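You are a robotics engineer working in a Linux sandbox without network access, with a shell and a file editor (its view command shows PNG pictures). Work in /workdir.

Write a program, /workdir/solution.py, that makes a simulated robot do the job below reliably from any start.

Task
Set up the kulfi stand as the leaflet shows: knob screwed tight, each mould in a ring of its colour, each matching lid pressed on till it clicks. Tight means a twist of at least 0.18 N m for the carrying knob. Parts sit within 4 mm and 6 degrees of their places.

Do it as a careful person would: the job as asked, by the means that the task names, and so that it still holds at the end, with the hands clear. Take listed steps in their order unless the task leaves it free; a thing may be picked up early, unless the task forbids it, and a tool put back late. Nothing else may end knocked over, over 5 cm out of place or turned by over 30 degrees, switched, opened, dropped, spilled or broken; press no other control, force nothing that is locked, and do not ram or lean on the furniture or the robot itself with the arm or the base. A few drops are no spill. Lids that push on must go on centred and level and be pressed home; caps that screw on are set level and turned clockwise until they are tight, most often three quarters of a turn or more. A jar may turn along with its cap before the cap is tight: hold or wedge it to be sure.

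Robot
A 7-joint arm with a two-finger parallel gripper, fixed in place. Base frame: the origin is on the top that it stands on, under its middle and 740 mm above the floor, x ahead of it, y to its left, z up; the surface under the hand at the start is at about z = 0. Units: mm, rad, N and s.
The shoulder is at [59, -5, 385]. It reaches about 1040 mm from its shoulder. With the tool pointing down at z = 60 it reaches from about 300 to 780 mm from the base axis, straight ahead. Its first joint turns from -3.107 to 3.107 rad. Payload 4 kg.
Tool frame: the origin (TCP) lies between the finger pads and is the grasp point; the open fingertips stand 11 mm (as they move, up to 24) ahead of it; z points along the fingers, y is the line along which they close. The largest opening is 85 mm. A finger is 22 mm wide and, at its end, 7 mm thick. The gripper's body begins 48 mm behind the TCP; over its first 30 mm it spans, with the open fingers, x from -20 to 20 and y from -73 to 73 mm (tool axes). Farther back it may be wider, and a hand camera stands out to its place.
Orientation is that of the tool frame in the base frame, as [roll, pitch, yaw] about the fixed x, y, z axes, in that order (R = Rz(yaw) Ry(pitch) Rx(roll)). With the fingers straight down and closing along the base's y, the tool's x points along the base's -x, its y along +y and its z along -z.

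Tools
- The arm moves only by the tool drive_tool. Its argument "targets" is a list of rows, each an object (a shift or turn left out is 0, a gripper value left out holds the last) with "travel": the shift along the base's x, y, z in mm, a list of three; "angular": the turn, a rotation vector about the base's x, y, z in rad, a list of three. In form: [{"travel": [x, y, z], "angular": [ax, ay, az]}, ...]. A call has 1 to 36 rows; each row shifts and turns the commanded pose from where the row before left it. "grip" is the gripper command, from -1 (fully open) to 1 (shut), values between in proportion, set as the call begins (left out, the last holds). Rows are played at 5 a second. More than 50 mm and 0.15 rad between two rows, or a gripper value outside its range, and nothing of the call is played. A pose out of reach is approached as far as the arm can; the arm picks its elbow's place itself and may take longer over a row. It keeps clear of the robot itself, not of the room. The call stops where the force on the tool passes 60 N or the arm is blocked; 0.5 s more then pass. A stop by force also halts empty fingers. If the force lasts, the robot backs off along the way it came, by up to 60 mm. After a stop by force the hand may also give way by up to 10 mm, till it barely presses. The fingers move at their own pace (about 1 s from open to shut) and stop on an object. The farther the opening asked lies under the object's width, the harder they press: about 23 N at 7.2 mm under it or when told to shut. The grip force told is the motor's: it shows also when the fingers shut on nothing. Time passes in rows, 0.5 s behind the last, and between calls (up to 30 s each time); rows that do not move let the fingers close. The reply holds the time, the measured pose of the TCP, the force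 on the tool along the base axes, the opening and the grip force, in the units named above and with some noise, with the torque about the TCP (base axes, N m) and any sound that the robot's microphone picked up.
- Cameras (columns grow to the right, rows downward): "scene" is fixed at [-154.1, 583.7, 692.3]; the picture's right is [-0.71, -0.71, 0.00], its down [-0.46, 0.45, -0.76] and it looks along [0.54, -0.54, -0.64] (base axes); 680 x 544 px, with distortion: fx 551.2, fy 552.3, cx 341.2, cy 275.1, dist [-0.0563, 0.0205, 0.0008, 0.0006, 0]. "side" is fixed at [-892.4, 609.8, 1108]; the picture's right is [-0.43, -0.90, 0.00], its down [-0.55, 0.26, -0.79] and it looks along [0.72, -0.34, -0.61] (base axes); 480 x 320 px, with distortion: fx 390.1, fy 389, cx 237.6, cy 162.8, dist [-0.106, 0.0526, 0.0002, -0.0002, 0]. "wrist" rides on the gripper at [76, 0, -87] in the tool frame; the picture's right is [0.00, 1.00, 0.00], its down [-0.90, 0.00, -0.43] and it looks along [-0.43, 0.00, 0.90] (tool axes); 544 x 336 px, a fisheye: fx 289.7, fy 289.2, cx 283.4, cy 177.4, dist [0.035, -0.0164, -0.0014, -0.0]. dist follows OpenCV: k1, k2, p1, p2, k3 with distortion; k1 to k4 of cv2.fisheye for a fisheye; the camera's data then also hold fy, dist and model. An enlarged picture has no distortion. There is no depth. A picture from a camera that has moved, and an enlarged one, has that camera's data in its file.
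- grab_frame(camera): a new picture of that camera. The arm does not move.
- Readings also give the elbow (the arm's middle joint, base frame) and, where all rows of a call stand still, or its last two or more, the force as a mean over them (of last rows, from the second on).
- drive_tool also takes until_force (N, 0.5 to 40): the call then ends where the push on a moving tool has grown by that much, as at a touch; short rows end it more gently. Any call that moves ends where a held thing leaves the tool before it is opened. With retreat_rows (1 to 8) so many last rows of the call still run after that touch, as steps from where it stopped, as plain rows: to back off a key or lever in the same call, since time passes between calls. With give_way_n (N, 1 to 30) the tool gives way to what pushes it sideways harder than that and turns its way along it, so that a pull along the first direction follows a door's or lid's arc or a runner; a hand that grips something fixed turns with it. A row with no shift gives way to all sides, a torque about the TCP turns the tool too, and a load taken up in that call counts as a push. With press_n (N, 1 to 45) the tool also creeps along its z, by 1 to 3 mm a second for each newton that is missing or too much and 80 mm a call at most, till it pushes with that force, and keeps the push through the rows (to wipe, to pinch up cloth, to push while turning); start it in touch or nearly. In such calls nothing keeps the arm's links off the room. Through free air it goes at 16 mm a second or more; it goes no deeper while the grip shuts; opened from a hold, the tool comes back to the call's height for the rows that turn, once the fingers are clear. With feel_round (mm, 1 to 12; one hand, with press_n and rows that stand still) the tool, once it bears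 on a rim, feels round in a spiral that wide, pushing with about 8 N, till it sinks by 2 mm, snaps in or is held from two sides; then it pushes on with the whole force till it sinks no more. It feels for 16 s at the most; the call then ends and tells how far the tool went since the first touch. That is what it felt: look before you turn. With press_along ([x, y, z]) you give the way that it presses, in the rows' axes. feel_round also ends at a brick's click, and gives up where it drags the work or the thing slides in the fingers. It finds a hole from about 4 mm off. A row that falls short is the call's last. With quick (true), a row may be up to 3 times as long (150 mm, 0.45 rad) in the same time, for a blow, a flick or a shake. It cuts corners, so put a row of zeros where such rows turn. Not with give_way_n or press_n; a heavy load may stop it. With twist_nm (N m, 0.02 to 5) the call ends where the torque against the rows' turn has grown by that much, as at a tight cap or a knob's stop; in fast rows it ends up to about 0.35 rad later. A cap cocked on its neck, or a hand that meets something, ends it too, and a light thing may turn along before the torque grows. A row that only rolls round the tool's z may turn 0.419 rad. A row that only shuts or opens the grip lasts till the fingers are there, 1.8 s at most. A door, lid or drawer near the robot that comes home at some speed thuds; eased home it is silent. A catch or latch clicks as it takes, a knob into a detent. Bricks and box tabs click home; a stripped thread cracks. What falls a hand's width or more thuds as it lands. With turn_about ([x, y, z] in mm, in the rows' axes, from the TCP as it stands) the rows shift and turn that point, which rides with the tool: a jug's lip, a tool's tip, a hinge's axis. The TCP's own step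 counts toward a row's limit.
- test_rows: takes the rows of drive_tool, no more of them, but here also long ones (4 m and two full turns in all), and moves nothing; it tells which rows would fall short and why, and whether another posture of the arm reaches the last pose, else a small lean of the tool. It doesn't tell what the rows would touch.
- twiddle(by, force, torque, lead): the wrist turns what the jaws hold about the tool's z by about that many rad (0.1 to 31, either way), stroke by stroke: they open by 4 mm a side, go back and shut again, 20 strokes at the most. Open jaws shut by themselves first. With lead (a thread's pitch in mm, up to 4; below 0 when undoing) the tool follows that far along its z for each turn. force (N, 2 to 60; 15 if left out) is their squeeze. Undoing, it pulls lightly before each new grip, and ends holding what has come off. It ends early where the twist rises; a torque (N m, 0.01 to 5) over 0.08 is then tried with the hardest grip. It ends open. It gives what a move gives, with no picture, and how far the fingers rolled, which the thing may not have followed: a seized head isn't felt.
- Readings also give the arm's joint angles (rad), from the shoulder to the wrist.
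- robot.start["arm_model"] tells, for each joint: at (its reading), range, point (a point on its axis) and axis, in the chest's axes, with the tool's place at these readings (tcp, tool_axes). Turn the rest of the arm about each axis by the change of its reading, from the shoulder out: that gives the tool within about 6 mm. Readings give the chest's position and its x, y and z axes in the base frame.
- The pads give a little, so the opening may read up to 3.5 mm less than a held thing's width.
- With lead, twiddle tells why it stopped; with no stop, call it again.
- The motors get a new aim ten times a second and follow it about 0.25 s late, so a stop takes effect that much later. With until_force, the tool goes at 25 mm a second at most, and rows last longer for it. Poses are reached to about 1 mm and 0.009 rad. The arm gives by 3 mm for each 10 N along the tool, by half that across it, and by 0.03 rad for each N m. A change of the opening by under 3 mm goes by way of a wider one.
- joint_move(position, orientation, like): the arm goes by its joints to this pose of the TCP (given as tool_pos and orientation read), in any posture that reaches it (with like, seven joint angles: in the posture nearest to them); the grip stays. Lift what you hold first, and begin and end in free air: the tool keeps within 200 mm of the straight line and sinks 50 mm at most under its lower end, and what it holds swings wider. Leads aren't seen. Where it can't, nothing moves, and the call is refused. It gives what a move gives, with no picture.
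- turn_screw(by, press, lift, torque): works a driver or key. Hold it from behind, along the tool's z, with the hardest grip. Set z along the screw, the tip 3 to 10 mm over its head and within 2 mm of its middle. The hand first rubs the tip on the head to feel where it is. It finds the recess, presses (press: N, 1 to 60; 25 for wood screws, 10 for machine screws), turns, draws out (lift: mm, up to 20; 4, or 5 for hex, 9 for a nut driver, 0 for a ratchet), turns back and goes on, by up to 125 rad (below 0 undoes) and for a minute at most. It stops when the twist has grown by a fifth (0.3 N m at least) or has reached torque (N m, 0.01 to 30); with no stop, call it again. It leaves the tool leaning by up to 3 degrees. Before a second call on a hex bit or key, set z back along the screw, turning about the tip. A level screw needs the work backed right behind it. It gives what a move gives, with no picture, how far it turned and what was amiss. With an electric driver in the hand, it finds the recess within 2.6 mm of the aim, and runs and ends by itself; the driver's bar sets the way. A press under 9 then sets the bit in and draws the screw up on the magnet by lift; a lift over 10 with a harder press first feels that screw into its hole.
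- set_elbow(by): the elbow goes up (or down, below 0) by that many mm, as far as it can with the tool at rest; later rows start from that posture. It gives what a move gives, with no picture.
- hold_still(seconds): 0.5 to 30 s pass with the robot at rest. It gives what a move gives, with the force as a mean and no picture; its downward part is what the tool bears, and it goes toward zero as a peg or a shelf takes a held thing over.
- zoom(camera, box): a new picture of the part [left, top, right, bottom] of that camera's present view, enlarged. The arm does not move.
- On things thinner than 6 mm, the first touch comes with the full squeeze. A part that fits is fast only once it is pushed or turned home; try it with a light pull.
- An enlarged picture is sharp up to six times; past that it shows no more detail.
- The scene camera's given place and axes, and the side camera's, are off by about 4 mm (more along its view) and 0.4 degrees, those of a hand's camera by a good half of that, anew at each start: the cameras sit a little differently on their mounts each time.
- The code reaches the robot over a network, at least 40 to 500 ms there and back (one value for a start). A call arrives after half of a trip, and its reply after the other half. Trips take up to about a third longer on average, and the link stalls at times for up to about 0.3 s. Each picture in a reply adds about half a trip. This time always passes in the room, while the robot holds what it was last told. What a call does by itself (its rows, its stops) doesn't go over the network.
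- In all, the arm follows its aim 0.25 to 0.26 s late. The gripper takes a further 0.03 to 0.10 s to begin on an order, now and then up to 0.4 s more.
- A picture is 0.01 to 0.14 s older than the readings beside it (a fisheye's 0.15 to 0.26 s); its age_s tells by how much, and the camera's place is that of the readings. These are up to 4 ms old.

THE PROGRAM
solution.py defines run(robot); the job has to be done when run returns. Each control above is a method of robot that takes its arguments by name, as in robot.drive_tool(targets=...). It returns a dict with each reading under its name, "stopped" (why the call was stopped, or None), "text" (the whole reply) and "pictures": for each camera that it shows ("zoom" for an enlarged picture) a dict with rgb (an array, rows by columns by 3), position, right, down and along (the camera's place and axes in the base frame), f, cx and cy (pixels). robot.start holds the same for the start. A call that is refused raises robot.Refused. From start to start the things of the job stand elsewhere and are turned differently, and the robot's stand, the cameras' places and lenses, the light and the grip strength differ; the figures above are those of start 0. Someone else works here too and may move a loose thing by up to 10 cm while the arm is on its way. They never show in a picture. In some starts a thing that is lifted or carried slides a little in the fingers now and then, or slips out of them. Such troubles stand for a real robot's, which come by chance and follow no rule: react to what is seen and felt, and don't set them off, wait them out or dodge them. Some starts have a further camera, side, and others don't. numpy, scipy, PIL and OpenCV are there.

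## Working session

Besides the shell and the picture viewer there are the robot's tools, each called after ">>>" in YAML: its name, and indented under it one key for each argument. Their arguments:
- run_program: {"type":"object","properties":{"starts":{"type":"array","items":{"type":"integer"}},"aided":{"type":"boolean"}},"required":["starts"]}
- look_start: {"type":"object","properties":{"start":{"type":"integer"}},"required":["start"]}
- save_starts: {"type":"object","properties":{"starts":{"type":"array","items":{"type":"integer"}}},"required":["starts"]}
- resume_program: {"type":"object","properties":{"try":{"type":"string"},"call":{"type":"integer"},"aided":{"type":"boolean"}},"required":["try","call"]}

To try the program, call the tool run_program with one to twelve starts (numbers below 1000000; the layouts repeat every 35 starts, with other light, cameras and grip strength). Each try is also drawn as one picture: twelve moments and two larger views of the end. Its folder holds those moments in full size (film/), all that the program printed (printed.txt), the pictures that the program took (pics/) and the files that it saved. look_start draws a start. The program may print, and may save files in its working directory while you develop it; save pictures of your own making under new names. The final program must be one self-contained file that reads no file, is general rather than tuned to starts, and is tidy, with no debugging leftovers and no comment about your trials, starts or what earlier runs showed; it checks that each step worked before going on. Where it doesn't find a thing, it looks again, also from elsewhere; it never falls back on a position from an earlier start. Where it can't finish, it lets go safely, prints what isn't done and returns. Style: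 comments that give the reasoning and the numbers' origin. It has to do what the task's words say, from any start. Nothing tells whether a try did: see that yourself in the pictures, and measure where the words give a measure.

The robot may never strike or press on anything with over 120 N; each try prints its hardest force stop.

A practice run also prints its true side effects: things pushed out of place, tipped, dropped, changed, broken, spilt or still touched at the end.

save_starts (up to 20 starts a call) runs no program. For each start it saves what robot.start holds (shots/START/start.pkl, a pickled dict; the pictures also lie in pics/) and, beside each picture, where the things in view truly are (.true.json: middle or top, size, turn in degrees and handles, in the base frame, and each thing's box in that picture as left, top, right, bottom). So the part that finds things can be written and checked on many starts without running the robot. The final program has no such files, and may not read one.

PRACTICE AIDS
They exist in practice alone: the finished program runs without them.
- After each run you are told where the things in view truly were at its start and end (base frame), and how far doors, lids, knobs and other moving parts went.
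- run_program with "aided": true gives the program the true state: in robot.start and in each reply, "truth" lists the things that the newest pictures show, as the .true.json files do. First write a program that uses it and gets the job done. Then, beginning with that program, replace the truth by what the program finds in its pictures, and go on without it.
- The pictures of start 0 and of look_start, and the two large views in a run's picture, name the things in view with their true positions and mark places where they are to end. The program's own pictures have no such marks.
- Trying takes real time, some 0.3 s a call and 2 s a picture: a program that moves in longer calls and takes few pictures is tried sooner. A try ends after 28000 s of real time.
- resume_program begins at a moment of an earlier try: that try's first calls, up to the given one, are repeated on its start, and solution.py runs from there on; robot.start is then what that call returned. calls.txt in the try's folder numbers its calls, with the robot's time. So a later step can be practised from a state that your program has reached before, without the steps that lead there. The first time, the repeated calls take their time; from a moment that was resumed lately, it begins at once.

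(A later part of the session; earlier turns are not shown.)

```bash
cd /workdir; cat src/p20_things.py src/p30_view.py
```

```text
# ---------------------------------------------------------------- the kit
# Sizes were measured in close pictures. A thing's own frame has its origin in the middle of its
# underside and z along its axis.

def circle(z, radius, middle=0.0):
    """Edge points about 3 mm apart, each with its tangent."""
    out = level(np.linspace(0, 2 * np.pi, int(np.clip(2 * radius, 24, 120)), endpoint=False))
    return np.stack([middle + radius * out + z * UP, np.cross(UP, out)], 1)


def line(start, end):
    """Edge points about 4 mm apart, each with its tangent."""
    points = np.linspace(start, end, int(norm(end - start) / 4) + 2)[1:-1]
    return np.stack([points, 0 * points + unit(end - start)], 1)


RINGS = 62 * level(SIXTH * np.arange(6))    # the rack's rings, and the stand's seats under them


def rings(z, *radii):
    return [circle(z, radius, middle) for middle in RINGS for radius in radii]


COLOURS = ("pink", "yellow", "green")


@dataclass(frozen=True, eq=False, repr=False)
class Kind:
    name: str
    count: int
    outline: tuple        # (z, radius) up the round body
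    face: list            # the level edges that show from above, all at one height
    edges: list           # further edges, which have others close beside them
    radius: float         # of the room that it takes
    colours: tuple = ("",)
    grip_z: float = 0     # the height at which the pads hold it,
    width: float = 0      # its width there,
    depth: float = 0      # and how far the fingertips reach beyond
    seat: float = 0       # the height of its underside when it is put on the stand,
    entry: float = 0      # and where it can first touch on the way there

    @property
    def height(self):
        return self.outline[-1][0]

    @property
    def lying(self):
        """How far its axis leans when it lies on its foot's edge and its widest part."""
        z, radius = max(self.outline, key=lambda point: point[1])
        return np.pi / 2 - np.arctan2(radius - self.outline[0][1], z)


STAND = Kind("stand", 1, ((7, 6.5), (72, 6.5), (74, 4), (87, 3.5)),
             [circle(7, 84.5)], rings(11, 15.9) + [circle(87, 3.1)], 85)
SPACER = Kind("spacer", 1, ((0, 12), (36, 12)), [circle(36, 11.75), circle(36, 8.2)], [circle(0, 11.5)], 12,
              ("white",), grip_z=28, width=24, depth=10, seat=7, entry=87)
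RACK = Kind("rack", 1, ((6, 13), (30, 13)), rings(6, 24.8, 19.2), [circle(30, 12.7)], 87,
            grip_z=20, width=26, depth=9, seat=43, entry=87)
KNOB = Kind("knob", 1, ((0, 11), (14, 11), (22, 8), (34, 8), (41, 15), (53, 15), (57, 12)),
            [circle(53, 14.85)], [circle(57, 11.55), circle(41, 15), circle(0, 10.8)], 15,
            ("black",), grip_z=47, width=30, depth=10, seat=80, entry=87)
MOULD = Kind("mould", 6, ((0, 13), (80, 20)), [circle(80, 18.6), circle(80, 19.85)], [circle(0, 13)], 20,
             COLOURS, grip_z=77, width=40, depth=15, seat=7, entry=49)
LID = Kind("lid", 6, ((0, 23), (12, 23), (13, 22)), [circle(12.7, 22.25)], [circle(0, 22.9), circle(0, 20.4)], 23,
           COLOURS, grip_z=7, width=46, depth=4.3, seat=77, entry=87)
PARTS = (SPACER, RACK, KNOB, MOULD, LID)    # in the leaflet's order


@dataclass(eq=False)
class Thing:
    kind: Kind
    at: np.ndarray
    axes: np.ndarray = field(default_factory=lambda: np.eye(3))    # its x, y and z, as rows
    colour: str = ""

    def __str__(self):
        return f"{self.colour} {self.kind.name}".strip()

    def world(self, points):
        return self.at + points @ self.axes

    def own(self, points):
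        return (points - self.at) @ self.axes.T

    @property
    def middle(self):
        return self.world(UP * self.kind.height / 2)

    @property
    def turn(self):
        return bearing(self.axes[0])

    @property
    def lowest(self):
        z, radius = np.transpose(self.kind.outline)
        return self.at[2] + np.min(z * self.axes[2, 2] - radius * norm(self.axes[2, :2]))

    @property
    def standing(self):
        """Whether it is upright on the table."""
        return self.axes[2, 2] > 0.99 and abs(self.at[2]) < 3.5

    def leaning(self, lean, toward, middle):
        """A copy with its middle there and its top leaning toward this bearing."""
        axes = rot(lean * level(toward + np.pi / 2)).T
        return replace(self, at=middle - axes[2] * self.kind.height / 2, axes=axes)

    def moved(self, shift, turn=(0, 0, 0), about=None):
        """A copy, turned (by default about its origin) and shifted."""
        about, matrix = self.at if about is None else about, rot(turn).T
        return replace(self, at=about + shift + (self.at - about) @ matrix, axes=self.axes @ matrix)

    def edges(self, eye, fine=True):
        """Edge points and tangents in its own frame: the circles, and the flanks as seen from `eye`."""
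        eye, found = self.own(eye), self.kind.face + (self.kind.edges if fine or self.axes[2, 2] < 0.9 else [])
        for (z0, r0), (z1, r1) in zip(self.kind.outline, self.kind.outline[1:]):
            # A line of sight grazes a cone where its normal is square to that line.
            cosine = (r0 + (r1 - r0) * (eye[2] - z0) / (z1 - z0)) / (norm(eye[:2]) + 1e-6)
            if z1 - z0 > 10 and abs(cosine) < 0.95:
                for side in (-1, 1):
                    out = level(bearing(eye) + side * np.arccos(cosine))
                    found = found + [line(r0 * out + z0 * UP, r1 * out + z1 * UP)]
        return np.concatenate(found).transpose(1, 0, 2)

    def hides(self, points, eye):
        """Which points lie behind its body, taken a little smaller so as not to hide its own edges."""
        z, radius = np.transpose(self.kind.outline)
        points, half = self.own(points), UP * self.kind.height / 2
        sight = unit(self.own(eye) - points)
        along = ((half - points) * sight).sum(1)[:, None] + np.linspace(-1, 1, 24) * np.hypot(half[2], radius.max())
        probes = points[:, None] + sight[:, None] * along[..., None]
        room = np.interp(probes[..., 2], np.clip(z, z[0] + 1, z[-1] - 1), radius - 0.7, 0, 0)
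        return ((norm(probes[..., :2]) < room) & (along > 0)).any(1)

    def distance(self, points):
        """From its surface; a stand or a rack counts as a disc round its body."""
        points = self.own(points)
        z, r = points[..., 2], norm(points[..., :2])

        def cylinder(radius, height):
            side, end = r - radius, np.abs(z - height / 2) - height / 2
            return np.hypot(np.maximum(side, 0), np.maximum(end, 0)) + np.minimum(np.maximum(side, end), 0)

        body = cylinder(np.interp(z, *np.transpose(self.kind.outline)), self.kind.height)
        return np.minimum(body, cylinder(self.kind.radius, 8)) if self.kind in (STAND, RACK) else body


# ---------------------------------------------------------------- pictures

EDGE = 0.008    # the least slope, in log colour per pixel, that stands out from the wood's grain


class View:
    """A picture with its camera model. `mount` corrects the camera's given place: a shift and a
    turn, both in the camera's own axes. `hand` is (TCP, tool axes, opening) for the hand's camera."""

    def __init__(self, picture, mount=np.zeros(6), hand=None):
        self.given = (np.array(picture["position"], float),
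                      np.array([picture[k] for k in ("right", "down", "along")], float))
        self.f = np.array([picture["f"], picture.get("fy", picture["f"])])
        self.c = np.array([picture["cx"], picture["cy"]])
        self.model, self.dist, self.hand = picture.get("model"), picture.get("dist"), hand
        self.remount(mount)
        # Logarithms make an edge as strong in shade as in light; the offset tames dark grain.
        # Brightness counts half, since shadows and grain change little else.
        log = cv2.GaussianBlur(np.log(picture["rgb"].astype(np.float32) + 14), (0, 0), 0.6)
        self.image = log - log.mean(-1, keepdims=True) / 2
        self.size = np.array(log.shape[1::-1])
        self.clear = np.ones(log.shape[:2], np.uint8)
        if hand:
            for side in (1, -1):
                sections = hand[0] + finger(hand[2]) * [1.1, side, 1] @ hand[1]
                for pair in zip(sections[:-1], sections[1:]):
                    hull = cv2.convexHull(self.project(np.concatenate(pair)).astype(np.int32))
                    cv2.fillConvexPoly(self.clear, hull, 0)
        self.clear = cv2.erode(self.clear, np.ones((7, 7), np.uint8), borderValue=0)

    def remount(self, mount):
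        position, axes = self.given
        self.eye = position + mount[:3] @ axes
        self.axes = rot(mount[3:]).T @ axes

    def project(self, points):
        x, y, z = np.moveaxis((points - self.eye) @ self.axes.T, -1, 0)
        if self.model == "fisheye":
            r = np.hypot(x, y) + 1e-9
            angle = np.minimum(np.arctan2(r, z), 1.5)
            gain = angle * np.polyval([*self.dist[::-1], 1], angle ** 2) / r
        else:
            gain = 1 / np.maximum(z, 1e-3)    # an enlarged picture has no distortion
        return np.clip(np.stack([x * gain, y * gain], -1) * self.f + self.c, -1e4, 1e4)

    def sample(self, pixels, image=None):
        grid = pixels.astype(np.float32)
        out = cv2.remap(self.image if image is None else image, grid if grid.ndim == 3 else grid[None],
                        None, cv2.INTER_LINEAR)
        return out if grid.ndim == 3 else out[0]

    def sees(self, points, things=()):
        """Which points are in the picture, and behind neither the fingers nor these things."""
        seen = self.sample(self.project(points), self.clear) > 0
        for thing in things:
            aside = norm(np.cross(unit(points - self.eye), thing.middle - self.eye))
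            near = seen & (aside < 50)
            if near.any():
                seen[near] = ~thing.hides(points[near], self.eye)
        return seen

    def match(self, points, tangents, reach):
        """Looks for an edge up to `reach` mm across each model point. Returns the pixels found,
        the normals, the edges' slopes and the pixels per mm."""
        pixels = self.project(points)
        along = unit(self.project(points + 0.2 * tangents) - pixels)
        normal = np.stack([-along[:, 1], along[:, 0]], -1)
        scale = self.f[0] / norm(points - self.eye)
        span = np.maximum(reach * scale, 1.5)
        n = int(np.clip(np.ceil(span.max() * 1.5), 4, 40))
        steps = np.linspace(-1, 1, 2 * n + 1)
        line = pixels[:, None] + normal[:, None] * (span[:, None] * steps)[..., None]
        # Colour difference across the edge, averaged over three places along it.
        slope = sum(self.sample(line + (0.75 * normal + s * along)[:, None])
                    - self.sample(line + (s * along - 0.75 * normal)[:, None]) for s in (-1.2, 0, 1.2))
        slope = np.sqrt((slope ** 2).mean(-1)) / 4.5
        peak = np.zeros_like(slope)
        peak[:, 1:-1] = (slope[:, 1:-1] >= slope[:, :-2]) & (slope[:, 1:-1] > slope[:, 2:])
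        # The square root and the bell let a near, weaker edge win over a far, stronger one.
        best = np.clip((peak * np.sqrt(slope) * np.exp(-steps ** 2)).argmax(1), 1, 2 * n - 1)
        row = np.arange(len(points))
        a, b, c = (slope[row, best + k] for k in (-1, 0, 1))
        between = np.clip((a - c) / np.minimum(2 * (a - 2 * b + c), -1e-9), -0.5, 0.5)
        found = pixels + normal * (span * (best + between - n) / n)[:, None]
        return found, normal, b * peak[row, best], scale


def fit(views, build, prior, reaches, others=(), remount=False):
    """Pulls the edges of the things `build(values)` onto the pictures' edges, from values of 0.

    `prior` is how large each value is expected to be, `reaches` how far (mm) to look for edges,
    from coarse to fine; `others` may hide edges. With `remount` the last six values are the camera's mount.
    Returns the values and the share of the edge points in sight that lie on an edge."""
    prior = np.array(prior, float)
    values, share = np.zeros(len(prior)), 0.0

    def misfits(values, matches):
        things, out = build(values), []
        for view, points, keep, found, normal, scale in matches:
            if remount:
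                view.remount(values[-6:])
            points = np.concatenate([thing.world(own) for thing, own in zip(things, points)])[keep]
            out.append(((view.project(points) - found) * normal).sum(1) / scale)
        return np.concatenate(out)

    rounds = [reach for reach in reaches for _ in range(4)]
    while rounds:
        reach = rounds.pop(0)
        things, matches, slopes = build(values), [], []
        for view in views:
            if remount:
                view.remount(values[-6:])
            own, tangents = zip(*(thing.edges(view.eye, fine=reach < 2.5) for thing in things))
            points = np.concatenate([thing.world(p) for thing, p in zip(things, own)])
            tangents = np.concatenate([t @ thing.axes for thing, t in zip(things, tangents)])
            keep = view.sees(points, [*things, *others])
            if keep.sum() >= 12:
                found, normal, slope, scale = view.match(points[keep], tangents[keep], reach)
                matches.append((view, own, keep, found, normal, scale))
                slopes.append(slope)
        if not matches:
            return values, 0.0
        slope = np.concatenate(slopes)
        # An edge is placed to about half a pixel, and the models hold to about a quarter mm.
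        noise = np.hypot(0.5 / np.concatenate([match[-1] for match in matches]), 0.25)
        misfit = misfits(values, matches)
        jacobian = np.stack([(misfits(values + 1e-3 * step, matches) - misfit) / 1e-3
                             for step in np.diag(prior)], 1)
        move = np.zeros(len(values))
        for _ in range(4):
            left = (misfit + jacobian @ move) / np.hypot(noise, 0.3 * reach)
            weight = np.clip(slope / EDGE - 0.5, 0, 1) / (1 + left ** 2) ** 2
            weighted = jacobian.T * (weight / noise ** 2 / 4)    # neighbours share their errors
            move = -np.linalg.solve(weighted @ jacobian + np.eye(len(values)),
                                    weighted @ misfit + values / prior)
        values = values + move * prior
        if np.abs(jacobian @ move).mean() < 0.04 * reach:    # settled: on to the next reach
            rounds = [r for r in rounds if r < reach]
        share = np.mean((slope > EDGE) & (np.abs(misfit + jacobian @ move) < 1.5 * noise))
    return values, share


def fit_standing(views, thing, reaches, others=()):
    """Fits where a thing stands and how it is turned."""
    def build(v):
        return [thing.moved([v[0], v[1], 0], v[2] * UP)]
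    values, share = fit(views, build, [2 * reaches[0], 2 * reaches[0], 0.1], reaches, others)
    return build(values)[0], share



def fit_free(views, thing, reaches, others=()):
    """Fits a thing that may lie anyhow."""
    def build(v):
        return [thing.moved(v[:3], v[3:], thing.middle)]
    values, share = fit(views, build, [reaches[0]] * 3 + [0.25] * 3, reaches, others)
    return build(values)[0], share
```

```bash
cd /workdir; cat src/p40_find.py src/p50_bench.py
```

```text
# ---------------------------------------------------------------- finding things

class Plan:
    """The pictures, thrown onto level planes over a rectangle of the table. What lies in a plane
    keeps its true shape there and falls on the same spot from every picture."""

    def __init__(self, views, low, high, step):
        self.views, self.low, self.step = views, np.array(low, float), step
        x, y = np.meshgrid(*(np.arange(a, b, step) for a, b in zip(low, high)))
        self.points = np.stack([x, y, 0 * x], -1)

    def layers(self, z):
        """For each picture, its colours in the plane and how much they count."""
        points = raised(self.points, z)
        for view in self.views:
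            pixels = view.project(points)
            seen = cv2.erode(view.sample(pixels, view.clear), np.ones((3, 3), np.uint8))
            yield view.sample(pixels), seen * ((view.eye[2] - z) / norm(points - view.eye)) ** 3

    def edges(self, z, faint=0.02):
        """Edge directions as complex numbers (doubled angle, length up to 1), and where they are known.
        A slope of 0.02 per mm is above the grain and below the weakest edge of a part."""
        total, weights = 0, 1e-3
        for image, weight in self.layers(z):
            dx, dy = (cv2.Sobel(image, -1, *order) / (8 * self.step) for order in ((1, 0), (0, 1)))
            total += weight * ((dx + 1j * dy) ** 2).sum(-1) / ((dx ** 2 + dy ** 2).sum(-1) + faint ** 2)
            weights += weight
        return total / weights, weights > 0.02

    def peaks(self, score, least, apart):
        size = int(2 * apart / self.step) + 1
        found = np.argwhere((score > least) & (score == cv2.dilate(score, np.ones((size, size), np.uint8))))
        return sorted(map(tuple, found), key=lambda cell: -score[cell])

    def candidates(self, kind, z=0):
        """Where the edges that this kind shows from above, when it stands at height z, are matched, best first."""
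        points, tangents = np.concatenate(kind.face).transpose(1, 0, 2)
        edges, known = self.edges(z + points[0, 2])
        turns = np.arange(0, SIXTH, 0.08) if kind is RACK else [0.0]
        half, scores = int(kind.radius / self.step) + 2, []
        for turn in turns:
            cells = np.round((points @ rot(turn * UP).T)[:, 1::-1] / self.step).astype(int) + half
            kernel = np.zeros((2 * half + 1,) * 2, complex)
            np.add.at(kernel, tuple(cells.T), -np.exp(2j * (bearing(tangents) + turn)) / len(points))
            match = sum(cv2.filter2D(part(edges), -1, part(kernel)) for part in (np.real, np.imag))
            scores.append(match / np.maximum(cv2.filter2D(known * 1.0, -1, np.abs(kernel)), 0.7))
        score, best = np.max(scores, 0), np.argmax(scores, 0)
        return [(score[cell], Thing(kind, raised(self.points[cell], z), rot(turns[best[cell]] * UP).T))
                for cell in self.peaks(score, 0.25, min(kind.radius, 30))]

    def cells(self, points):
        return tuple(np.clip(np.round((points[..., k] - self.low[k]) / self.step).astype(int),
                             0, self.points.shape[1 - k] - 1) for k in (1, 0))

    def paper(self, z):
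        """From 0 to 1: how much bluer than the wood and the walls. Unseen spots get 0.3."""
        total, weights = 0.003, 0.01
        for image, weight in self.layers(z):
            blue = image[..., 2] - image[..., 0]
            if (weight > 0.05).any():
                total += weight * np.clip((blue - np.quantile(blue[weight > 0.05], 0.3)) / 0.3, 0, 1)
                weights += weight
        return total / weights


def tone(colours):
    """Brightness, red over green and blue over green, of colours as a View holds them."""
    red, green, blue = np.moveaxis(colours, -1, 0)
    return (red + green + blue) * 2 / 3, red - green, blue - green


def tint(views, thing, points, others):
    """The tone at these points of a thing, against the wood round it, which takes out the light
    and the camera's cast."""
    wood = thing.at * [1, 1, 0] + np.concatenate([circle(0, thing.kind.radius + d)[:, 0] for d in (20, 35)])
    found = []
    for view in views:
        own, round_it = view.sees(points, others), view.sees(wood, [thing, *others])
        if own.mean() > 0.3 and round_it.sum() > 10:
            found.append(np.median(view.sample(view.project(points[own])), 0)
                         - np.median(view.sample(view.project(wood[round_it])), 0))
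    return tone(np.median(found, 0) if found else np.zeros(3))


def colour_name(bright, red, blue):
    """By the hue. Against wood, pink lies at about 40 degrees, yellow at -80, green at -140, and
    black and white, which are only less brown, at 120."""
    hue = np.degrees(np.arctan2(blue, red))
    grey = (80 < hue) & (hue < 165)
    return np.select([np.hypot(red, blue) < np.where(grey, 0.08, 0.2), grey & (bright < -0.25), grey,
                      np.abs(hue - 45) <= 35, np.abs(hue + 78) <= 32, np.abs(hue) > 110],
                     ["", "black", "white", *COLOURS], "")


def recognise(views, thing, others):
    """Fits the thing to the nearest pictures. Returns it, and how well its edges and colour bear it out."""
    kind, top = thing.kind, thing.world(thing.kind.face[0][:, 0])
    views = sorted((view for view in views if view.sees(top, others).mean() > 0.5),
                   key=lambda view: norm(view.eye - thing.at))[:6 if kind is LID else 3]    # a lid may glare
    thing, share = fit_standing(views[:3], thing, (4, 2.5, 1.5, 1.2), others)
    if share < 0.3:
        return thing, 0
    if kind is RACK:
        right = set(colour_name(*ring_tints(views, thing, others).T)) >= set(COLOURS)
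    else:
        # The top's colour is read inside its rim; there a mould is dark, and a lid is not.
        patch = circle(kind.height, 10 if kind is SPACER else 0.55 * kind.radius)[:, 0]
        bright, *hue = tint(views, thing, thing.world(patch), others)
        thing.colour = str(colour_name(bright, *hue))
        right = thing.colour in kind.colours and (kind is not MOULD or bright < -0.4)
        if kind is LID and not right and bright > 0 and share > 0.5:
            thing.colour, right = "pale", True
        log('     recognise', thing, thing.at, '%.2f' % share, np.r_[bright, hue], len(views))  # dev
    return thing, right * share * len(views)


def ring_tints(views, rack, others):
    return np.array([tint(views, rack, rack.world(circle(6, 22, middle)[:, 0]), others) for middle in RINGS])


def ring_colours(views, rack, others):
    """Opposite rings are alike. Of the three pairs, pink has the most red and blue, green the least red."""
    _, red, blue = ring_tints(views, rack, others).reshape(2, 3, 3).mean(0).T
    pink, green = np.argmax(red + blue), np.argmin(red)
    if pink == green or np.ptp(red) < 0.2:
        raise Trouble("the rings' colours are not to be made out")
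    return ["pink" if k % 3 == pink else "green" if k % 3 == green else "yellow" for k in range(6)]


def find_parts(plan, kinds, present):
    """The parts that stand upright in a plan, apart from the things `present`, surest first."""
    candidates = [(score + (kind is RACK), thing) for kind in kinds for score, thing in plan.candidates(kind)[:30]]
    found = {}
    for score, thing in sorted(candidates, key=lambda candidate: -candidate[0]):
        others, room = [*present, *found], 0.6 * min(thing.kind.radius, 25)
        if score > 0.42 and all(other.distance(thing.at + 4 * UP) > room for other in others):
            thing, support = recognise(plan.views, thing, others)
            if support:
                found[thing] = support
    return sorted(found, key=found.get, reverse=True)


def lies(part, middle):
    """The ways in which a part can come to rest: upright, on its side and, unless both ends
    are alike, on its head."""
    ways = [(0, 0)] + [(part.kind.lying, k * np.pi / 6) for k in range(12)] + [(np.pi, 0)] * (part.kind is not SPACER)
    return [replace(part, at=middle - UP * RACK.height / 2)] if part.kind is RACK else \
        [part.leaning(lean, toward, middle) for lean, toward in ways]


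def can_lie(thing, others):
    """Whether it rests on the table or over the stand (the first of the others), in reach and inside nothing."""
    middle = thing.middle
    return (-4 < thing.lowest < (135 if norm((middle - others[0].at)[:2]) < 110 else 8)
            and all(other.distance(middle) > -3 for other in others if other.kind is not RACK)
            and 170 < norm((middle - SHOULDER)[:2]) < 1000 and abs(bearing(middle - SHOULDER)) < 2.1)


def best_guess(views, guesses, others):
    """Fits each guess. The best has the most edge points found, less half of those missed.
    Returns it and the share found."""
    def ranked(things, reaches):
        fits = [fit_free(views, thing, reaches, others) for thing in things]
        fits = [((1.5 * share - 0.5) * sum(view.sees(thing.world(thing.edges(view.eye)[0]), [thing, *others]).sum()
                                           for view in views), thing, share)
                for thing, share in fits if can_lie(thing, others)]
        return sorted(fits, key=lambda fitted: -fitted[0])

    fits = ranked([thing for _, thing, _ in ranked(guesses, (9, 5, 3))[:5]], (3, 1.5, 1))
    log('     guesses', *('%s %s %.2f %d |' % (t.middle.round(), t.axes[2].round(1), s, r) for r, t, s in fits))  # dev
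    return fits[0][1:] if fits and fits[0][0] > 0 else (None, 0)


def find_strayed(plan, part, others):
    """Finds a part that may lie anyhow, on the table or on the stand: by its top if it is upright, else
    by a patch of its colour and size. Returns it and the share of its edges found."""
    kind, levels = part.kind, (0, 43, 85)    # the table, the rack, the moulds
    guesses = [replace(guess, colour=part.colour) for z in (*levels, 7)
               for guess in [guess for _, guess in plan.candidates(kind, z)[:30] if can_lie(guess, others)][:8]]
    if kind is RACK:
        return best_guess(plan.views, guesses, others)
    stains = []
    for view, (image, weight) in zip(plan.views, plan.layers(0)):
        wood = np.median(image[weight >= 0.2 * weight.max()], 0)
        stains.append((colour_name(*tone(view.image - wood)) == part.colour) * view.clear.astype(np.float32))

    def stained(points):
        """The share of the pictures that have its colour there; one alone counts for half."""
        pixels = [view.project(points) for view in plan.views]
        return (sum(view.sample(p, stain) for view, p, stain in zip(plan.views, pixels, stains))
                / np.maximum(sum(view.sample(p, view.clear) for view, p in zip(plan.views, pixels)), 2))

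    for z in levels:
        points = raised(plan.points, z + 15)
        patch, surround = (cv2.GaussianBlur(stained(points), (0, 0), sigma / plan.step) for sigma in (8, 25))
        spots = [points[cell] for cell in plan.peaks(patch - surround, 0.15, 15)]
        spots = [spot for spot in spots if can_lie(part.leaning(0, 0, raised(spot, kind.height / 2 - 15)), others[:1])
                 and all(other.distance(spot) > 5 for other in others if other.colour == part.colour)]
        guesses += [guess.moved(max(-guess.lowest, 0) * UP) for spot in spots[:12] for guess in lies(part, spot)]
    body = np.concatenate([circle(z, 0.7 * np.interp(z, *np.transpose(kind.outline)))[::3, 0]
                           for z in np.linspace(2, kind.height - 2, 6)])

    def stands_out(guess):
        round_it = guess.middle + circle(0, np.hypot(kind.radius, kind.height / 2) + 12)[::3, 0]
        return stained(guess.world(body)).mean() - 0.7 * stained(round_it).mean()

    scores = {guess: stands_out(guess) for guess in guesses}
    guesses = [guess for guess in sorted(scores, key=scores.get, reverse=True)[:24] if scores[guess] > 0.2]
    log('     stained', *('%s %.2f |' % (g.middle.round(), scores[g]) for g in guesses[::3]))  # dev
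    return best_guess(plan.views, guesses, others)


class Leaflet(Thing):
    """An A3 card that leans back by 30 degrees, with a prop reaching 200 mm behind its foot.
    Its x points back from the middle of the foot."""
    HALF, HEIGHT, LEAN, PROP = 210, 258, np.tan(np.radians(30)), 205
    CARD = np.array([(0, -HALF, 0), (0, HALF, 0), (HEIGHT * LEAN, HALF, HEIGHT), (HEIGHT * LEAN, -HALF, HEIGHT)])
    KIND = Kind("leaflet", 1, ((0, 0), (1, 0)), [line(a, b) for a, b in zip(CARD, np.roll(CARD, 1, 0))], [], 0)

    def corners(self):
        return self.world(np.concatenate([self.CARD, self.CARD[:2] + [self.PROP, 0, 0]]))

    def distance(self, points):
        back, across, z = np.moveaxis(self.own(points), -1, 0)
        front = (z * self.LEAN - back) / np.hypot(1, self.LEAN)
        return np.max([front, back - self.PROP, np.abs(across) - self.HALF, z - self.HEIGHT], 0)

    def print_seen(self, views):
        """How much detail on its face is alike from different sides, as only a flat print's is."""
        across, z = np.meshgrid(np.arange(-200, 200, 5), np.arange(10, 150, 5))
        details = []
        for view in views:
            pixels = view.project(self.world(np.stack([z * self.LEAN, across, z], -1)))
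            sharp, blurred = (cv2.GaussianBlur(view.sample(pixels), (0, 0), sigma) for sigma in (1.5, 4))
            details.append((sharp - blurred) * cv2.erode(view.sample(pixels, view.clear), np.ones((9, 9)))[..., None])
        return np.mean(np.sum(details, 0) ** 2 - np.sum(np.square(details), 0))

    def mask(self, view):
        """Blanks it out of a picture, for its drawings look like parts."""
        corners = self.corners()
        points = np.linspace(corners[:, None], corners[None], 12).reshape(-1, 3)
        points = points[(points - view.eye) @ view.axes[2] > 10]
        if len(points):
            cv2.fillConvexPoly(view.clear, cv2.convexHull(view.project(points).astype(np.int32)), 0)


def find_leaflet(plan):
    """Every spot on the border of a papery patch is tried as the middle of its foot. The table's
    own edge can look like that too, so the print decides between the best spots."""
    heights = (0, 60, 120, 180)
    paper = [plan.paper(z) for z in heights]
    slope = np.stack(np.gradient(cv2.GaussianBlur(paper[0], (0, 0), 10 / plan.step))[::-1], -1)
    border = norm(slope) / plan.step > 0.008
    feet = plan.points[border]
    backs = bearing(slope[border])[:, None, None] + np.radians(np.arange(-9, 9.1, 1.5))[:, None]
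    inner, ends = np.linspace(-1, 1, 9) * (Leaflet.HALF - 8), np.array([-1, 1]) * (Leaflet.HALF + 8)

    def mean(layer, across, back):
        points = feet[:, None, None] + level(backs + np.pi / 2) * across[:, None] + level(backs) * back
        return layer[plan.cells(points)].mean(-1)

    score = mean(paper[0], inner, 5) - mean(paper[0], inner, -7)
    for z, layer in zip(heights, paper):
        score += (mean(layer, inner, z * Leaflet.LEAN + 5) - mean(layer, ends, z * Leaflet.LEAN + 5)) / 2
    found = []
    for _ in range(5):
        best = np.unravel_index(score.argmax(), score.shape)
        leaflet = Leaflet(Leaflet.KIND, feet[best[0]], rot(backs[best][0] * UP).T)
        found.append(fit_standing(plan.views, leaflet, (12, 6, 4))[0])
        log('   leaflet?', leaflet.at, '%.1f %.2f ->' % (np.degrees(leaflet.turn), score[best]), found[-1].at, '%.1f print %.4f' % (np.degrees(found[-1].turn), found[-1].print_seen(plan.views)))  # dev
        score[norm(feet - leaflet.at) < 120] = 0
    return max(found, key=lambda leaflet: leaflet.print_seen(plan.views))


def find_walls(plan, leaflet, things):
    """Walls have the table's colour, but a dark band shows where they meet it. They run about
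    square to the leaflet, beyond it and all the things. Returns rows of (normal, distance)."""
    total, weights, disc = 0, 1e-3, np.ones((int(40 / plan.step) | 1,) * 2, np.uint8)
    wooden = cv2.dilate(plan.paper(0), disc) < 0.5
    for image, weight in plan.layers(0):
        weight = weight * cv2.erode((weight > 0).astype(np.uint8), disc) * wooden
        # The band is a fifth darker than what is beside it; the grain is much fainter.
        total += weight * np.clip(cv2.morphologyEx(image.mean(-1), cv2.MORPH_BLACKHAT, disc) / 0.08, 0, 1)
        weights += weight
    points, dark = plan.points[weights > 0.02], (total / weights)[weights > 0.02]
    inside = np.array([*leaflet.corners(), *(thing.at for thing in things)])
    sizes = np.array([0] * 6 + [thing.kind.radius for thing in things])

    def band(angle):
        """How dark the darkest line with this normal is, and where it begins."""
        normal, along = level(angle), level(angle + np.pi / 2)
        beside = np.abs(points @ along - inside.mean(0) @ along) < 550
        bins = np.maximum(points[beside] @ normal / plan.step, 0).astype(int)
        share = np.bincount(bins, dark[beside], 999) / (np.bincount(bins, None, 999) + 60 / plan.step)
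        least = max((inside @ normal + sizes).max() + 5, 400)    # the robot itself needs 400
        share[:int(least / plan.step)] = 0
        # Where no band shows, the hand still stays near the things.
        return share.max(), np.argmax(share > 0.75 * share.max()) * plan.step if share.max() > 0.35 else least + 120

    sides = leaflet.turn + np.pi / 2 * np.arange(-1, 2)
    askew = max(np.radians(np.arange(-12, 12.1, 0.5)), key=lambda a: sum(band(side + a)[0] ** 4 for side in sides))
    return [(level(side + askew), band(side + askew)[1]) for side in sides]


# ---------------------------------------------------------------- the bench, and ways through it

def block(*ranges):
    return np.stack(np.meshgrid(*(np.linspace(low, high, 3) for low, high in ranges)), -1).reshape(-1, 3)


# The hand behind its fingers, in the tool frame, as measured in the scene camera's pictures:
# palm, body and wrist, the plug at the back, the camera, and the housing above the camera.
BODY = np.concatenate([block((-20, 20), (-38, 38), (-85, -48)),
                       *(circle(z, 40 if z > -200 else 48)[::6, 0] for z in range(-85, -341, -30)),
                       block((-56, -35), (-18, 18), (-115, -75)), block((62, 99), (-18, 18), (-114, -77)),
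                       block((35, 79), (-46, 46), (-170, -120))])
HEADINGS = np.radians(np.arange(-150, 151, 7.5))    # tried from the bearing of the arm
TILTS = sorted(0.12 * np.arange(-6, 10), key=abs)    # beyond these, camera or plug meet the table


def hand_points(opening, held=None):
    """Points on the surface of the hand and of what it holds, in the tool frame."""
    corners = finger(opening)
    loops = np.concatenate([corners, (corners + np.roll(corners, 1, 1)) / 2], 1)
    points = np.linspace(loops[:-1], loops[1:], 3, endpoint=False).reshape(-1, 3)
    load = [held.world(held.edges(CAMERA)[0][::3])] if held else []
    return np.concatenate([points, points * [1, -1, 1], BODY, *load])


def robot_distance(points):
    """From the robot's own base plate, foot, column and mast, as measured in the pictures."""
    plate = norm(np.maximum(np.abs(points - [10, 32, 68]) - [110, 183, 13], 0))
    posts = [np.maximum(norm(points[..., :2] - middle) - radius, points[..., 2] - top)
             for middle, radius, top in (((0, 0), 135, 55), ((60, 0), 60, 450), ((-40, 160), 40, 900))]
    return np.min([plate, *posts], 0)


def in_hand(thing, tcp, axes):
    """A thing in the frame of the tool that shuts on it, which squares and centres it between the fingers."""
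    thing = replace(thing, at=(thing.at - tcp) @ axes.T, axes=thing.axes @ axes.T)
    gripped = thing.world(UP * thing.kind.grip_z)
    return thing.moved(-gripped * [0, 1, 0], np.cross(thing.axes[2], thing.axes[2] * [1, 0, 1]), gripped)


def upright_tilt(axis):
    """The hand's tilt at which a thing with this axis, in the tool frame, is upright."""
    return np.arctan2(axis[..., 0], -axis[..., 2])


def with_tilt(headings, tilt):
    return np.stack([0 * headings] * 3 + [headings, 0 * headings + tilt], -1)


def grips(thing, tilt):
    """Poses that hold a thing with this tilt and close square to its axis. If it leans, the hand
    leans the same way, so that less tilt is needed to bring it upright."""
    kind, ahead = thing.kind, bearing(thing.at - SHOULDER)
    poses = with_tilt(ahead + np.r_[HEADINGS, wrap(bearing(thing.axes[2]) - ahead + np.array([0, np.pi]))], tilt)
    axis = tool_axes(poses) @ thing.axes[2]
    square, needed = np.abs(axis[:, 1]) < 0.1, np.abs(upright_tilt(axis))
    poses = poses[square & (needed < needed[square].min() + 0.3)]
    tip = thing.world(UP * kind.grip_z) + kind.depth * tool_axes(poses)[:, 2]
    # The fingertips' lower corners stay 2.5 mm over the table, or over the rack's spokes.
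    tip[:, 2] = np.maximum(tip[:, 2], (thing.at[2] + 9 if kind is RACK else 2.5) + 11 * abs(np.sin(tilt)))
    poses[:, :3] = tip - fingertip(kind.width) * tool_axes(poses)[:, 2]
    return poses


def placings(held, goal, headings=None, lean=0):
    """Poses that bring the held thing to the goal's place, upright or else leaning toward the hand's
    camera; the rack fits at every sixth of a turn."""
    tilt, ahead = upright_tilt(held.axes[2]) - lean, bearing(goal.at - SHOULDER)
    headings = ahead + HEADINGS if headings is None else np.array(headings)
    if held.kind is RACK:
        turned = bearing(held.axes[0] @ tool_axes(np.array([0, 0, 0, 0, tilt])))
        headings = np.unique((headings + wrap(goal.turn - turned - headings, SIXTH)).round(5))
    poses = with_tilt(headings, tilt)
    poses[:, :3] = goal.at - held.at @ tool_axes(poses)
    return poses


def carried(held, tcp, axes):
    """A held thing in the base frame."""
    return replace(held, at=tcp + held.at @ axes, axes=held.axes @ axes)


class Bench:
    """What is known of the table: the room, the stand with the parts fitted to it, the loose parts."""

    def __init__(self, leaflet, stand):
        self.leaflet, self.walls = leaflet, []
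        self.built, self.loose = [stand], []
        self.failed = []    # poses from which a step went wrong
        self.random = np.random.default_rng(0)

    @property
    def stand(self):
        return self.built[0]

    def things(self, without=None):
        return [thing for thing in self.built + self.loose if thing is not without]

    def room_distance(self, points):
        """From the leaflet and the walls, less the 5 mm by which their places may be off."""
        return np.min([self.leaflet.distance(points), *(far - points @ normal for normal, far in self.walls)], 0) - 5

    def clearance(self, poses, points, without=None):
        """For each pose, the least gap round these tool points and the forearm."""
        world = poses[:, None, :3] + points @ tool_axes(poses)
        gaps = np.minimum(self.room_distance(world), robot_distance(world) - 5)
        gaps = np.minimum(gaps, np.where(world[..., 2] < 1.5, 0, np.inf))
        for thing in self.things(without):
            near = (np.abs(world - thing.middle) < max(thing.kind.radius, thing.kind.height / 2) + 30).all(-1)
            gaps[near] = np.minimum(gaps[near], thing.distance(world[near]))
        forearm = np.linspace(*posture(poses)[:2], 6, axis=1)
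        return np.minimum(gaps.min(1), self.room_distance(forearm).min(1) - 50)

    def best(self, poses, opening, heading, without=None):
        """The best of these poses to come down to from above, with its merit (-inf if none will do):
        room round the hand counts most, then room in the joints, then little tilt and little turning."""
        slack = np.minimum(posture(poses)[2], posture(raised(poses, 100))[2])
        poses, slack = poses[slack > 0], slack[slack > 0]
        if not len(poses):
            return -np.inf, None
        gap = np.min([self.clearance(raised(poses, z), hand_points(opening), without) for z in (0, 25, 70)], 0)
        merit = np.where(gap > 1, 8 * np.log(np.clip(gap, 1, 16)), -np.inf) + 15 * np.minimum(slack, 0.35) \
            - 10 * np.abs(poses[:, 4]) - 0.7 * np.abs(poses[:, 3] - heading)
        for pose in self.failed:
            merit -= 12 * np.exp(-norm((poses - pose) / [60, 60, 60, 0.5, 0.2]) ** 2)
        return merit.max(), poses[merit.argmax()]

    def is_clear(self, path, points, tight):
        """Whether the legs are in reach and keep 14 mm of room; near the two ends, `tight` will do."""
        poses = np.concatenate([np.linspace(a, b, int(norm((b - a) * [1, 1, 1, 110, 250]) / 18) + 2)
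                                for a, b in zip(path, path[1:])])
        slack = posture(poses)[2]
        if slack.min() < min(0, slack[0] - 0.02):
            return False
        aside = norm((poses[:, None] - poses[[0, -1]]) * [1, 1, 0, 110, 250])
        return (self.clearance(poses, points) >= np.minimum((tight + aside / 6).min(1), 14)).all()

    def route(self, start, goal, points):
        """The shortest clear way: straight, or up, across and down. Some of the ways tried go round
        by a point drawn at random, and some first step aside, as from under the robot's base plate."""
        over = np.array([self.clearance(raised(np.array([start, goal]), z), points) for z in range(0, 121, 8)])
        tight = np.maximum(over.min(0) - 1.5, np.minimum(over[0] - 1.5, 1))
        paths = [[start, goal]]
        for k in range(480):
            height = max(start[2], goal[2]) + min(k // 4 * 12, self.random.uniform(0, 220))
            aside = [start + np.r_[self.random.normal(0, 55, 2), 0, 0, 0]] if k % 4 == 3 else []
            ends = [raised(pose, height - pose[2]) for pose in (*(aside or [start]), goal)]
            via = ends[0] + (ends[1] - ends[0]) * np.repeat(self.random.uniform([0.2, 0], [0.8, 1]), [3, 2])
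            via[:2] += self.random.normal(0, 80, 2)
            paths.append([start, *aside, ends[0], *([via] if k % 4 in (1, 2) else []), ends[1], goal])
        paths.sort(key=lambda path: norm(np.diff(path, axis=0) * [1, 1, 1, 200, 200]).sum() + 30 * len(path))
        for path in paths:
            if self.is_clear(path, points, tight):
                return [pose for before, pose in zip(path, path[1:]) if norm(pose - before) > 1e-6]
        raise Trouble("there is no clear way")
```

```bash
cd /workdir; sed -n 1,340p src/p60_job.py
```

```text
# ---------------------------------------------------------------- the job

APPROACH, RELEASE = 18, 8    # how much wider than a part the fingers open to take it, and to let it go
HOVER = 125                  # the TCP's height for a look at a part: the fingertips clear the moulds
PITCH = 1.25                 # the knob sinks 7.5 mm in its six turns
TIGHT = 0.24                 # N m: the 0.18 asked for, with room for the reading's noise
TABLE = ((-200, -800), (1050, 800))    # the part of the table that the arm can reach


def lookout(ahead, spin):
    """A pose on an arc that is always free: nearer than the hand starts, and higher than the leaflet."""
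    return np.r_[(SHOULDER + 390 * level(ahead))[:2], 330, ahead + spin, 0]


class Job:
    def __init__(self, robot):
        self.robot, self.arm = robot, Arm(robot)
        self.bench, self.room, self.mount = None, None, np.zeros(6)
        self.table = []         # spots known to be table
        self.ring_colours = []
        self.held = None        # the part in the hand, in the tool frame,
        self.tries = 0          # and how often it was taken to the stand
        self.lost = []          # parts that may not be where they were last seen
        self.tight = False
        self.upset = False      # whether the last step went wrong

    # ---- moving

    def move(self, goal):
        arm, start = self.arm, self.arm.pose
        if self.bench:
            arm.follow(self.bench.route(start, goal, hand_points(arm.state["opening"], self.held)))
        else:
            # Nothing is known of the table yet, so it goes up and along the free arc.
            ends = np.array([start, goal])
            ahead = bearing(ends[:, :3] - SHOULDER)
            arc = np.linspace(*np.stack([ahead, ends[:, 3] - ahead], 1), 2 + int(np.ptp(ahead) / 0.5))
            self.rise(300)
            arm.follow([*(lookout(*stop) for stop in arc[1:-1]), goal])
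        arm.raise_elbow()

    def unwind(self):
        """Takes the plain posture. With the upper arm upright and the hand in line with the forearm,
        the joints can turn over without swinging the hand far."""
        arm, ahead = self.arm, bearing(self.arm.tcp - SHOULDER)
        self.move(lookout(ahead, 0) + np.r_[15 * level(ahead) - 30 * UP, 0, 0.45])
        arm.state = self.robot.joint_move(position=arm.state["tool_pos"], orientation=arm.state["orientation"],
                                          like=[float(ahead), 0.2, 0, 2.25, 0, 0.25, 0])

    def travel(self, goal):
        self.move(goal)
        if self.arm.twisted:
            self.unwind()
            self.move(goal)

    def rise(self, z):
        """Straight up until the TCP is at least this high."""
        pose = self.arm.pose
        if pose[2] < z - 1:
            self.arm.follow([raised(pose, z - pose[2])])

    def side(self):
        """On which side of the arm the camera is: 1 or -1."""
        return np.copysign(1, self.arm.pose[3] - bearing(self.arm.tcp - SHOULDER))

    def go_round(self, spot, z):
        """Takes the camera to three sides of a spot in turn, or as near as reach and room allow."""
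        ahead, side = bearing(spot - SHOULDER), self.side()
        for spin, higher in ((1.9 * side, 20), (0, -20), (-1.9 * side, 0)):
            poses = np.linspace([*spot[:2], z + higher, ahead + spin, 0], lookout(ahead, spin), 30)
            gaps = self.bench.clearance(poses, hand_points(self.arm.state["opening"], self.held))
            self.travel(next(iter(poses[(posture(poses)[2] > 0.15) & (gaps > 16)]), poses[-1]))
            yield

    # ---- looking

    def picture(self, things=(), margin=22):
        """A picture of the hand's camera; enlarged to just hold these things, if any are given."""
        arm = self.arm
        if things:
            position, axes = arm.tcp + CAMERA @ arm.axes, CAMERA_AXES @ arm.axes
            lens = View(dict(self.robot.start["pictures"]["wrist"], position=position,
                             right=axes[0], down=axes[1], along=axes[2]))
            pixels = lens.project(np.concatenate([t.world(t.edges(position)[0]) for t in things]))
            low = np.clip(pixels.min(0) - margin, 0, lens.size - 60)
            box = np.r_[low, np.clip(pixels.max(0) + margin, low + 60, lens.size)].astype(int).tolist()
            picture = self.robot.zoom(camera="wrist", box=box)["pictures"]["zoom"]
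        else:
            picture = self.robot.grab_frame(camera="wrist")["pictures"]["wrist"]
        view = View(picture, self.mount, (arm.tcp, arm.axes, arm.state["opening"]))
        if self.bench:
            self.bench.leaflet.mask(view)
        return view

    def sweep(self, spin, reach):
        """Pictures along the free arc, there and back with the camera on either side of the hand, where
        its wide angle spans the table. They centre on the spot at which the fixed camera is aimed."""
        scene, side = self.robot.start["pictures"]["scene"], self.side()
        aim = bearing(scene["position"] - scene["along"] * scene["position"][2] / scene["along"][2] - SHOULDER)
        there = side * np.linspace(reach, -reach, 5)
        views = []
        for offsets, turn in ((there, side * spin), ((there[1:] + there[:-1])[::-1] / 2, -side * spin)):
            for offset in offsets:
                self.travel(lookout(aim + offset, turn))
                views.append(self.picture())
        return views

    def survey(self):
        """Finds the leaflet, the stand, the parts and the walls."""
        self.bench = None
        if self.arm.twisted:
            self.unwind()
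        views = self.sweep(np.pi / 2, 0.8)
        self.room = Plan(views, (-400, -1000), (1200, 1000), 4)
        leaflet = find_leaflet(self.room)
        for view in views:
            leaflet.mask(view)
        stands = self.room.candidates(STAND)
        if not stands:
            raise Trouble("the stand was not found")
        bench = self.bench = Bench(leaflet, stands[0][1])
        self.locate_stand(views, lost=True)
        log('leaflet', leaflet.at, np.degrees(leaflet.turn), 'stand', self.bench.stand.at)  # dev
        views = views + self.calibrate()
        for view in views:
            view.remount(self.mount)
        found = find_parts(Plan(views, *TABLE, 2), PARTS, bench.built)
        for kind in PARTS:
            for colour in kind.colours:
                count = kind.count // len(kind.colours)
                parts = [t for t in found if t.kind is kind and t.colour == colour][:count]
                bench.loose += parts
                self.lost += [Thing(kind, bench.stand.at, colour=colour) for _ in range(count - len(parts))]
        bench.walls = find_walls(self.room, leaflet, bench.things())
        self.table = [thing.at for thing in bench.things()]
        log('found', len(found), len(self.bench.loose), [(int(np.degrees(bearing(n))), int(d)) for n, d in self.bench.walls]); report(self)  # dev

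    def calibrate(self):
        """The camera sits a few mm off on its mount. Seen from three sides the stand must come out
        at one spot, which gives the error. Returns wide pictures from those three poses."""
        for _ in range(3):
            wide, close, spots = [], [], []
            for _ in self.go_round(self.bench.stand.at, 170):
                wide.append(self.picture())
                self.locate_stand(wide[-1:])
                close.append(self.picture([self.bench.stand]))
                spots.append(self.bench.stand.at)
            stand = replace(self.bench.stand, at=np.mean(spots, 0))

            def build(v):
                return [stand.moved([v[0], v[1], 0], v[2] * UP)]
            values, share = fit(close, build, [8, 8, 0.1, 3, 3, 3, 0.005, 0.005, 0.005],
                                (20, 10, 6, 3, 1.5, 1, 0.7), remount=True)
            log('calibrate', values[:6], values[6:] * 1000, share)  # dev
            if share > 0.7:    # less, and it was moved between the pictures
                self.mount, self.bench.built = values[3:], build(values)
                self.locate_stand(close)
                return wide
        raise Trouble("the camera could not be calibrated")

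    def load(self):
        """What the hand holds, in the base frame, as a list."""
        return [carried(self.held, self.arm.tcp, self.arm.axes)] if self.held else []

    def fit_stand(self, views, shift=np.zeros(3), turn=0, reaches=(6, 3, 1.5, 1)):
        """Fits the stand with all that is on it. Returns the share of edges matched and the things."""
        built = self.bench.built

        def build(v):
            return [t.moved(shift + [v[0], v[1], 0], (turn + v[2]) * UP, built[0].at) for t in built]
        values, share = fit(views, build, [8, 8, 0.1], reaches, self.bench.loose + self.load())
        return share, build(values)

    def locate_stand(self, views, lost=False):
        """Finds the stand where it was, or else wherever someone has put it."""
        # A seat has edges 2 mm apart, so the fit can catch a wrong one, 0.03 rad round the stand.
        share, built = max((self.fit_stand(views, turn=turn) for turn in (0, -0.03, 0.03)), key=lambda f: f[0])
        if lost or share < 0.45:
            at = self.bench.stand.at
            spots = [at] + [t.at for _, t in Plan(views, at[:2] - 240, at[:2] + 240, 2).candidates(STAND)[:2]]
            views = sorted(views, key=lambda view: norm(view.eye - at))[:3]
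            spots = [self.fit_stand(views, spot - at, 0, (6, 3))[1][0].at for spot in spots]
            share, built = max((self.fit_stand(views, spot - at, turn, (2, 1))
                                for spot in spots for turn in np.arange(-10, 10) * SIXTH / 20), key=lambda f: f[0])
        log('   stand', built[0].at, '%.1f %.2f' % (np.degrees(built[0].turn), share), 'truth', truth(self, built[0]))  # dev
        if share < 0.38:
            raise Trouble("the stand is not to be seen")
        self.bench.built = built

    def notice(self):
        """Looks round under the hand and brings the standing parts there up to date. Returns those seen."""
        view, bench = self.picture(), self.bench
        middle = self.arm.tcp[:2]
        stand_edge = bench.stand.world(STAND.face[0][:, 0])
        if view.sees(stand_edge).mean() > 0.7 and norm(middle - bench.stand.at[:2]) < 220:
            self.locate_stand([view])
        standing = [thing for thing in bench.loose if thing.standing]
        found = find_parts(Plan([view], middle - 230, middle + 230, 1.5), {thing.kind for thing in standing},
                           [thing for thing in bench.things() if thing not in standing])
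        pairs = [(norm(new.at - old.at), new, old) for new in found for old in standing
                 if new.kind is old.kind and new.colour in (old.colour, "pale")]
        seen = []
        for distance, new, old in sorted(pairs, key=lambda pair: pair[0]):
            # Someone may have moved it by 100 mm, but to believe that takes a clear sight of it.
            clear = new.colour == old.colour and view.sees(new.world(new.edges(view.eye)[0])).mean() > 0.8
            if distance < (130 if clear else 8) and new in found and old not in seen:
                log('   seen', new, new.at, 'shift %.1f' % distance, 'err', truth(self, new))  # dev
                old.at, old.axes = new.at, new.axes
                found.remove(new)
                seen.append(old)
        return seen

    def lose(self, part):
        (self.bench.loose if part in self.bench.loose else self.bench.built).remove(part)
        self.lost.append(part)

    def search(self, part):
        """Looks for a lost part round where it was, then all over the table, and makes sure from close by."""
        bench, others = self.bench, self.bench.things()
        self.rise(HOVER)
        self.arm.grip(OPEN)
        for near in (True, False):
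            if near:
                plan = Plan([self.picture() for _ in self.go_round(part.at, 240)], part.at[:2] - 330, part.at[:2] + 330, 3)
            else:
                plan = Plan(self.sweep(*bench.random.uniform([1.3, 0.8], [2.1, 1.2])), *TABLE, 3)
            found, share = find_strayed(plan, part, others)
            log('search', part, part.at, '->', found and (found.middle, found.axes[2], share, truth(self, found, True)))  # dev
            if found:
                views = [self.picture([found], margin=50) for _ in self.go_round(found.middle, 160 + found.middle[2] / 2)]
                found, share = best_guess(views, [found, *lies(found, found.middle)], others)
                log('   close', found and (found.middle, found.axes[2], share, truth(self, found, True)))  # dev
                if share > 0.45:
                    break
        else:
            raise Trouble(f"the {part} was not found")
        self.lost.remove(part)
        for goal in self.places(found):
            # A lid that has slid over its mould's rim stands up to 7 mm proud until it clicks.
            if norm((found.at - goal.at) / [3, 3, 7 if found.kind is LID else 3]) < 1 and found.axes[2, 2] > 0.997 \
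                    and (found.kind is not RACK or abs(wrap(found.turn - goal.turn, SIXTH)) < 0.07):
                return self.accept(goal, views, clicked=False)
        if found.standing:
            found = fit_standing(views, Thing(part.kind, found.middle * [1, 1, 0], rot(found.turn * UP).T, part.colour),
                                 (2, 1), others)[0]
        bench.loose.append(found)
        bench.walls = find_walls(self.room, bench.leaflet, bench.things())

    def measure_held(self, view):
        """Fits how the part sits in the fingers, which may have let it slide or swing."""
        arm, (thing,) = self.arm, self.load()
        pivot = thing.world(UP * thing.kind.grip_z)

        def attempt(slid, swung):
            # One picture shows distance poorly, so the height is held to the value tried.
            def build(v):
                return [thing.moved(v[:3] - slid * UP, (v[3:] + [0, swung, 0]) @ arm.axes, pivot)]
            values, share = fit([view], build, [2, 2, 0.15 + 0.7 * (slid != 0), 0.015, 0.08, 0.08], (3, 1.5, 1, 0.7))
            return share - 0.1 * (slid != 0) - 0.1 * abs(swung), build(values)[0]

        share, found = attempt(0, 0)
        if share < 0.7:
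            share, found = max((attempt(slid, swung) for slid in (0, 3, 6, 9, 13, -4)
                                for swung in (0, -0.15, 0.15, -0.35, 0.35)), key=lambda f: f[0])
        log('   held', found, 'moved', (found.at - thing.at) @ arm.axes.T, 'axis', found.axes[2] @ arm.axes.T - self.held.axes[2], '%.2f' % share, 'err', truth(self, found))  # dev
        if share < 0.35:
            raise Trouble(f"the {thing} is not to be made out in the hand")
        self.held = replace(found, at=(found.at - arm.tcp) @ arm.axes.T, axes=found.axes @ arm.axes.T)

    def measure_fitted(self, views, part, rise):
        """Fits a part on the stand, free to lean and to stand proud by about `rise`. None if it is not there."""
        def build(v):
            return [part.moved(v[:3], [v[3], v[4], 0])]
        play = 0.04 if part.kind is MOULD else 0.015    # a mould can rock in its ring
        others = [thing for thing in self.bench.things(part) if thing.kind is not RACK]
        values, share = fit(views, build, [0.8, 0.8, rise, play, play], (3, 2, 1.5, 1, 0.7), others + self.load())
        log('   fitted', part, values[:3], values[3:], '%.2f' % share, 'err', truth(self, build(values)[0]))  # dev
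        return build(values)[0] if share > 0.4 and norm(values[:3]) < 4 else None

    # ---- picking up

    def places(self, part):
        """Where the part may go on the stand."""
        stand, kind, built = self.bench.stand, part.kind, self.bench.built
        if kind is MOULD:
            spots = [stand.world(ring) for ring, colour in zip(RINGS, self.ring_colours) if colour == part.colour]
        elif kind is LID:
            spots = [t.world(UP * MOULD.height) for t in built if t.kind is MOULD and t.colour == part.colour]
        else:
            spots = [stand.at]
        return [Thing(kind, raised(spot, kind.seat - spot[2]), stand.axes, part.colour) for spot in spots
                if not any(t.kind is kind and norm((t.at - spot)[:2]) < 20 for t in built)]

    def best_place(self, held, heading):
        """The merit, the pose and the goal of the best way to put a held part on the stand."""
        options = [(-np.inf, None, None)]
        for goal in self.places(held):
            poses = placings(held, goal)
            # The knob is turned about its own axis, which must be about the tool's.
            if abs(poses[0, 4]) < (0.15 if held.kind is KNOB else 0.75):
                options.append((*self.bench.best(poses, held.kind.width + RELEASE, heading), goal))
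        return max(options, key=lambda option: option[0])

    def best_grip(self, part):
        """The merit and the pose of the best grip on a loose part. One that does not also serve for
        putting it on the stand comes second, for the part has to be set down and gripped anew;
        one from which it cannot even be stood upright comes last."""
        best = (-np.inf, None)
        for tilt in TILTS:
            if best[0] > 22 - 10 * abs(tilt):
                break
            merit, pose = self.bench.best(grips(part, tilt), part.kind.width + APPROACH, self.arm.pose[3], part)
            if merit > best[0] and part.distance(pose[:3] + BODY @ tool_axes(pose)).min() > 3:
                held = in_hand(part, pose[:3], tool_axes(pose))
                needed = upright_tilt(held.axes[2])
                merit += np.clip(self.best_place(held, pose[3])[0] - 18, -22, 0) - 40 * max(abs(needed - 0.1) - 0.75, 0)
                best = max(best, (merit, pose), key=lambda option: option[0])
        return best

    def pick(self, part):
        """Looks at the part from just above, where it must still be, and then takes it.
        One that does not stand has only just been searched out."""
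        arm, bench, kind = self.arm, self.bench, part.kind
        arm.grip(kind.width + APPROACH)
        for _ in range(4):
            merit, pose = self.best_grip(part)
            log('pick', part, part.at, 'merit %.1f' % merit, pose)  # dev
            if merit == -np.inf:
                raise Trouble(f"there is no room to grip the {part}")
            bench.failed.append(pose)    # until it has worked
            self.travel(raised(pose, max(HOVER - pose[2], 55)))
            before = part.at
            if part.standing and part not in self.notice():
                self.lose(part)
                raise Trouble(f"the {part} is not where it was")
            pose[:3] += part.at - before
            if norm(part.at - before) < 10 and bench.best(pose[None], arm.asked, 0, part)[0] > -np.inf:
                break
            bench.failed.pop()
```

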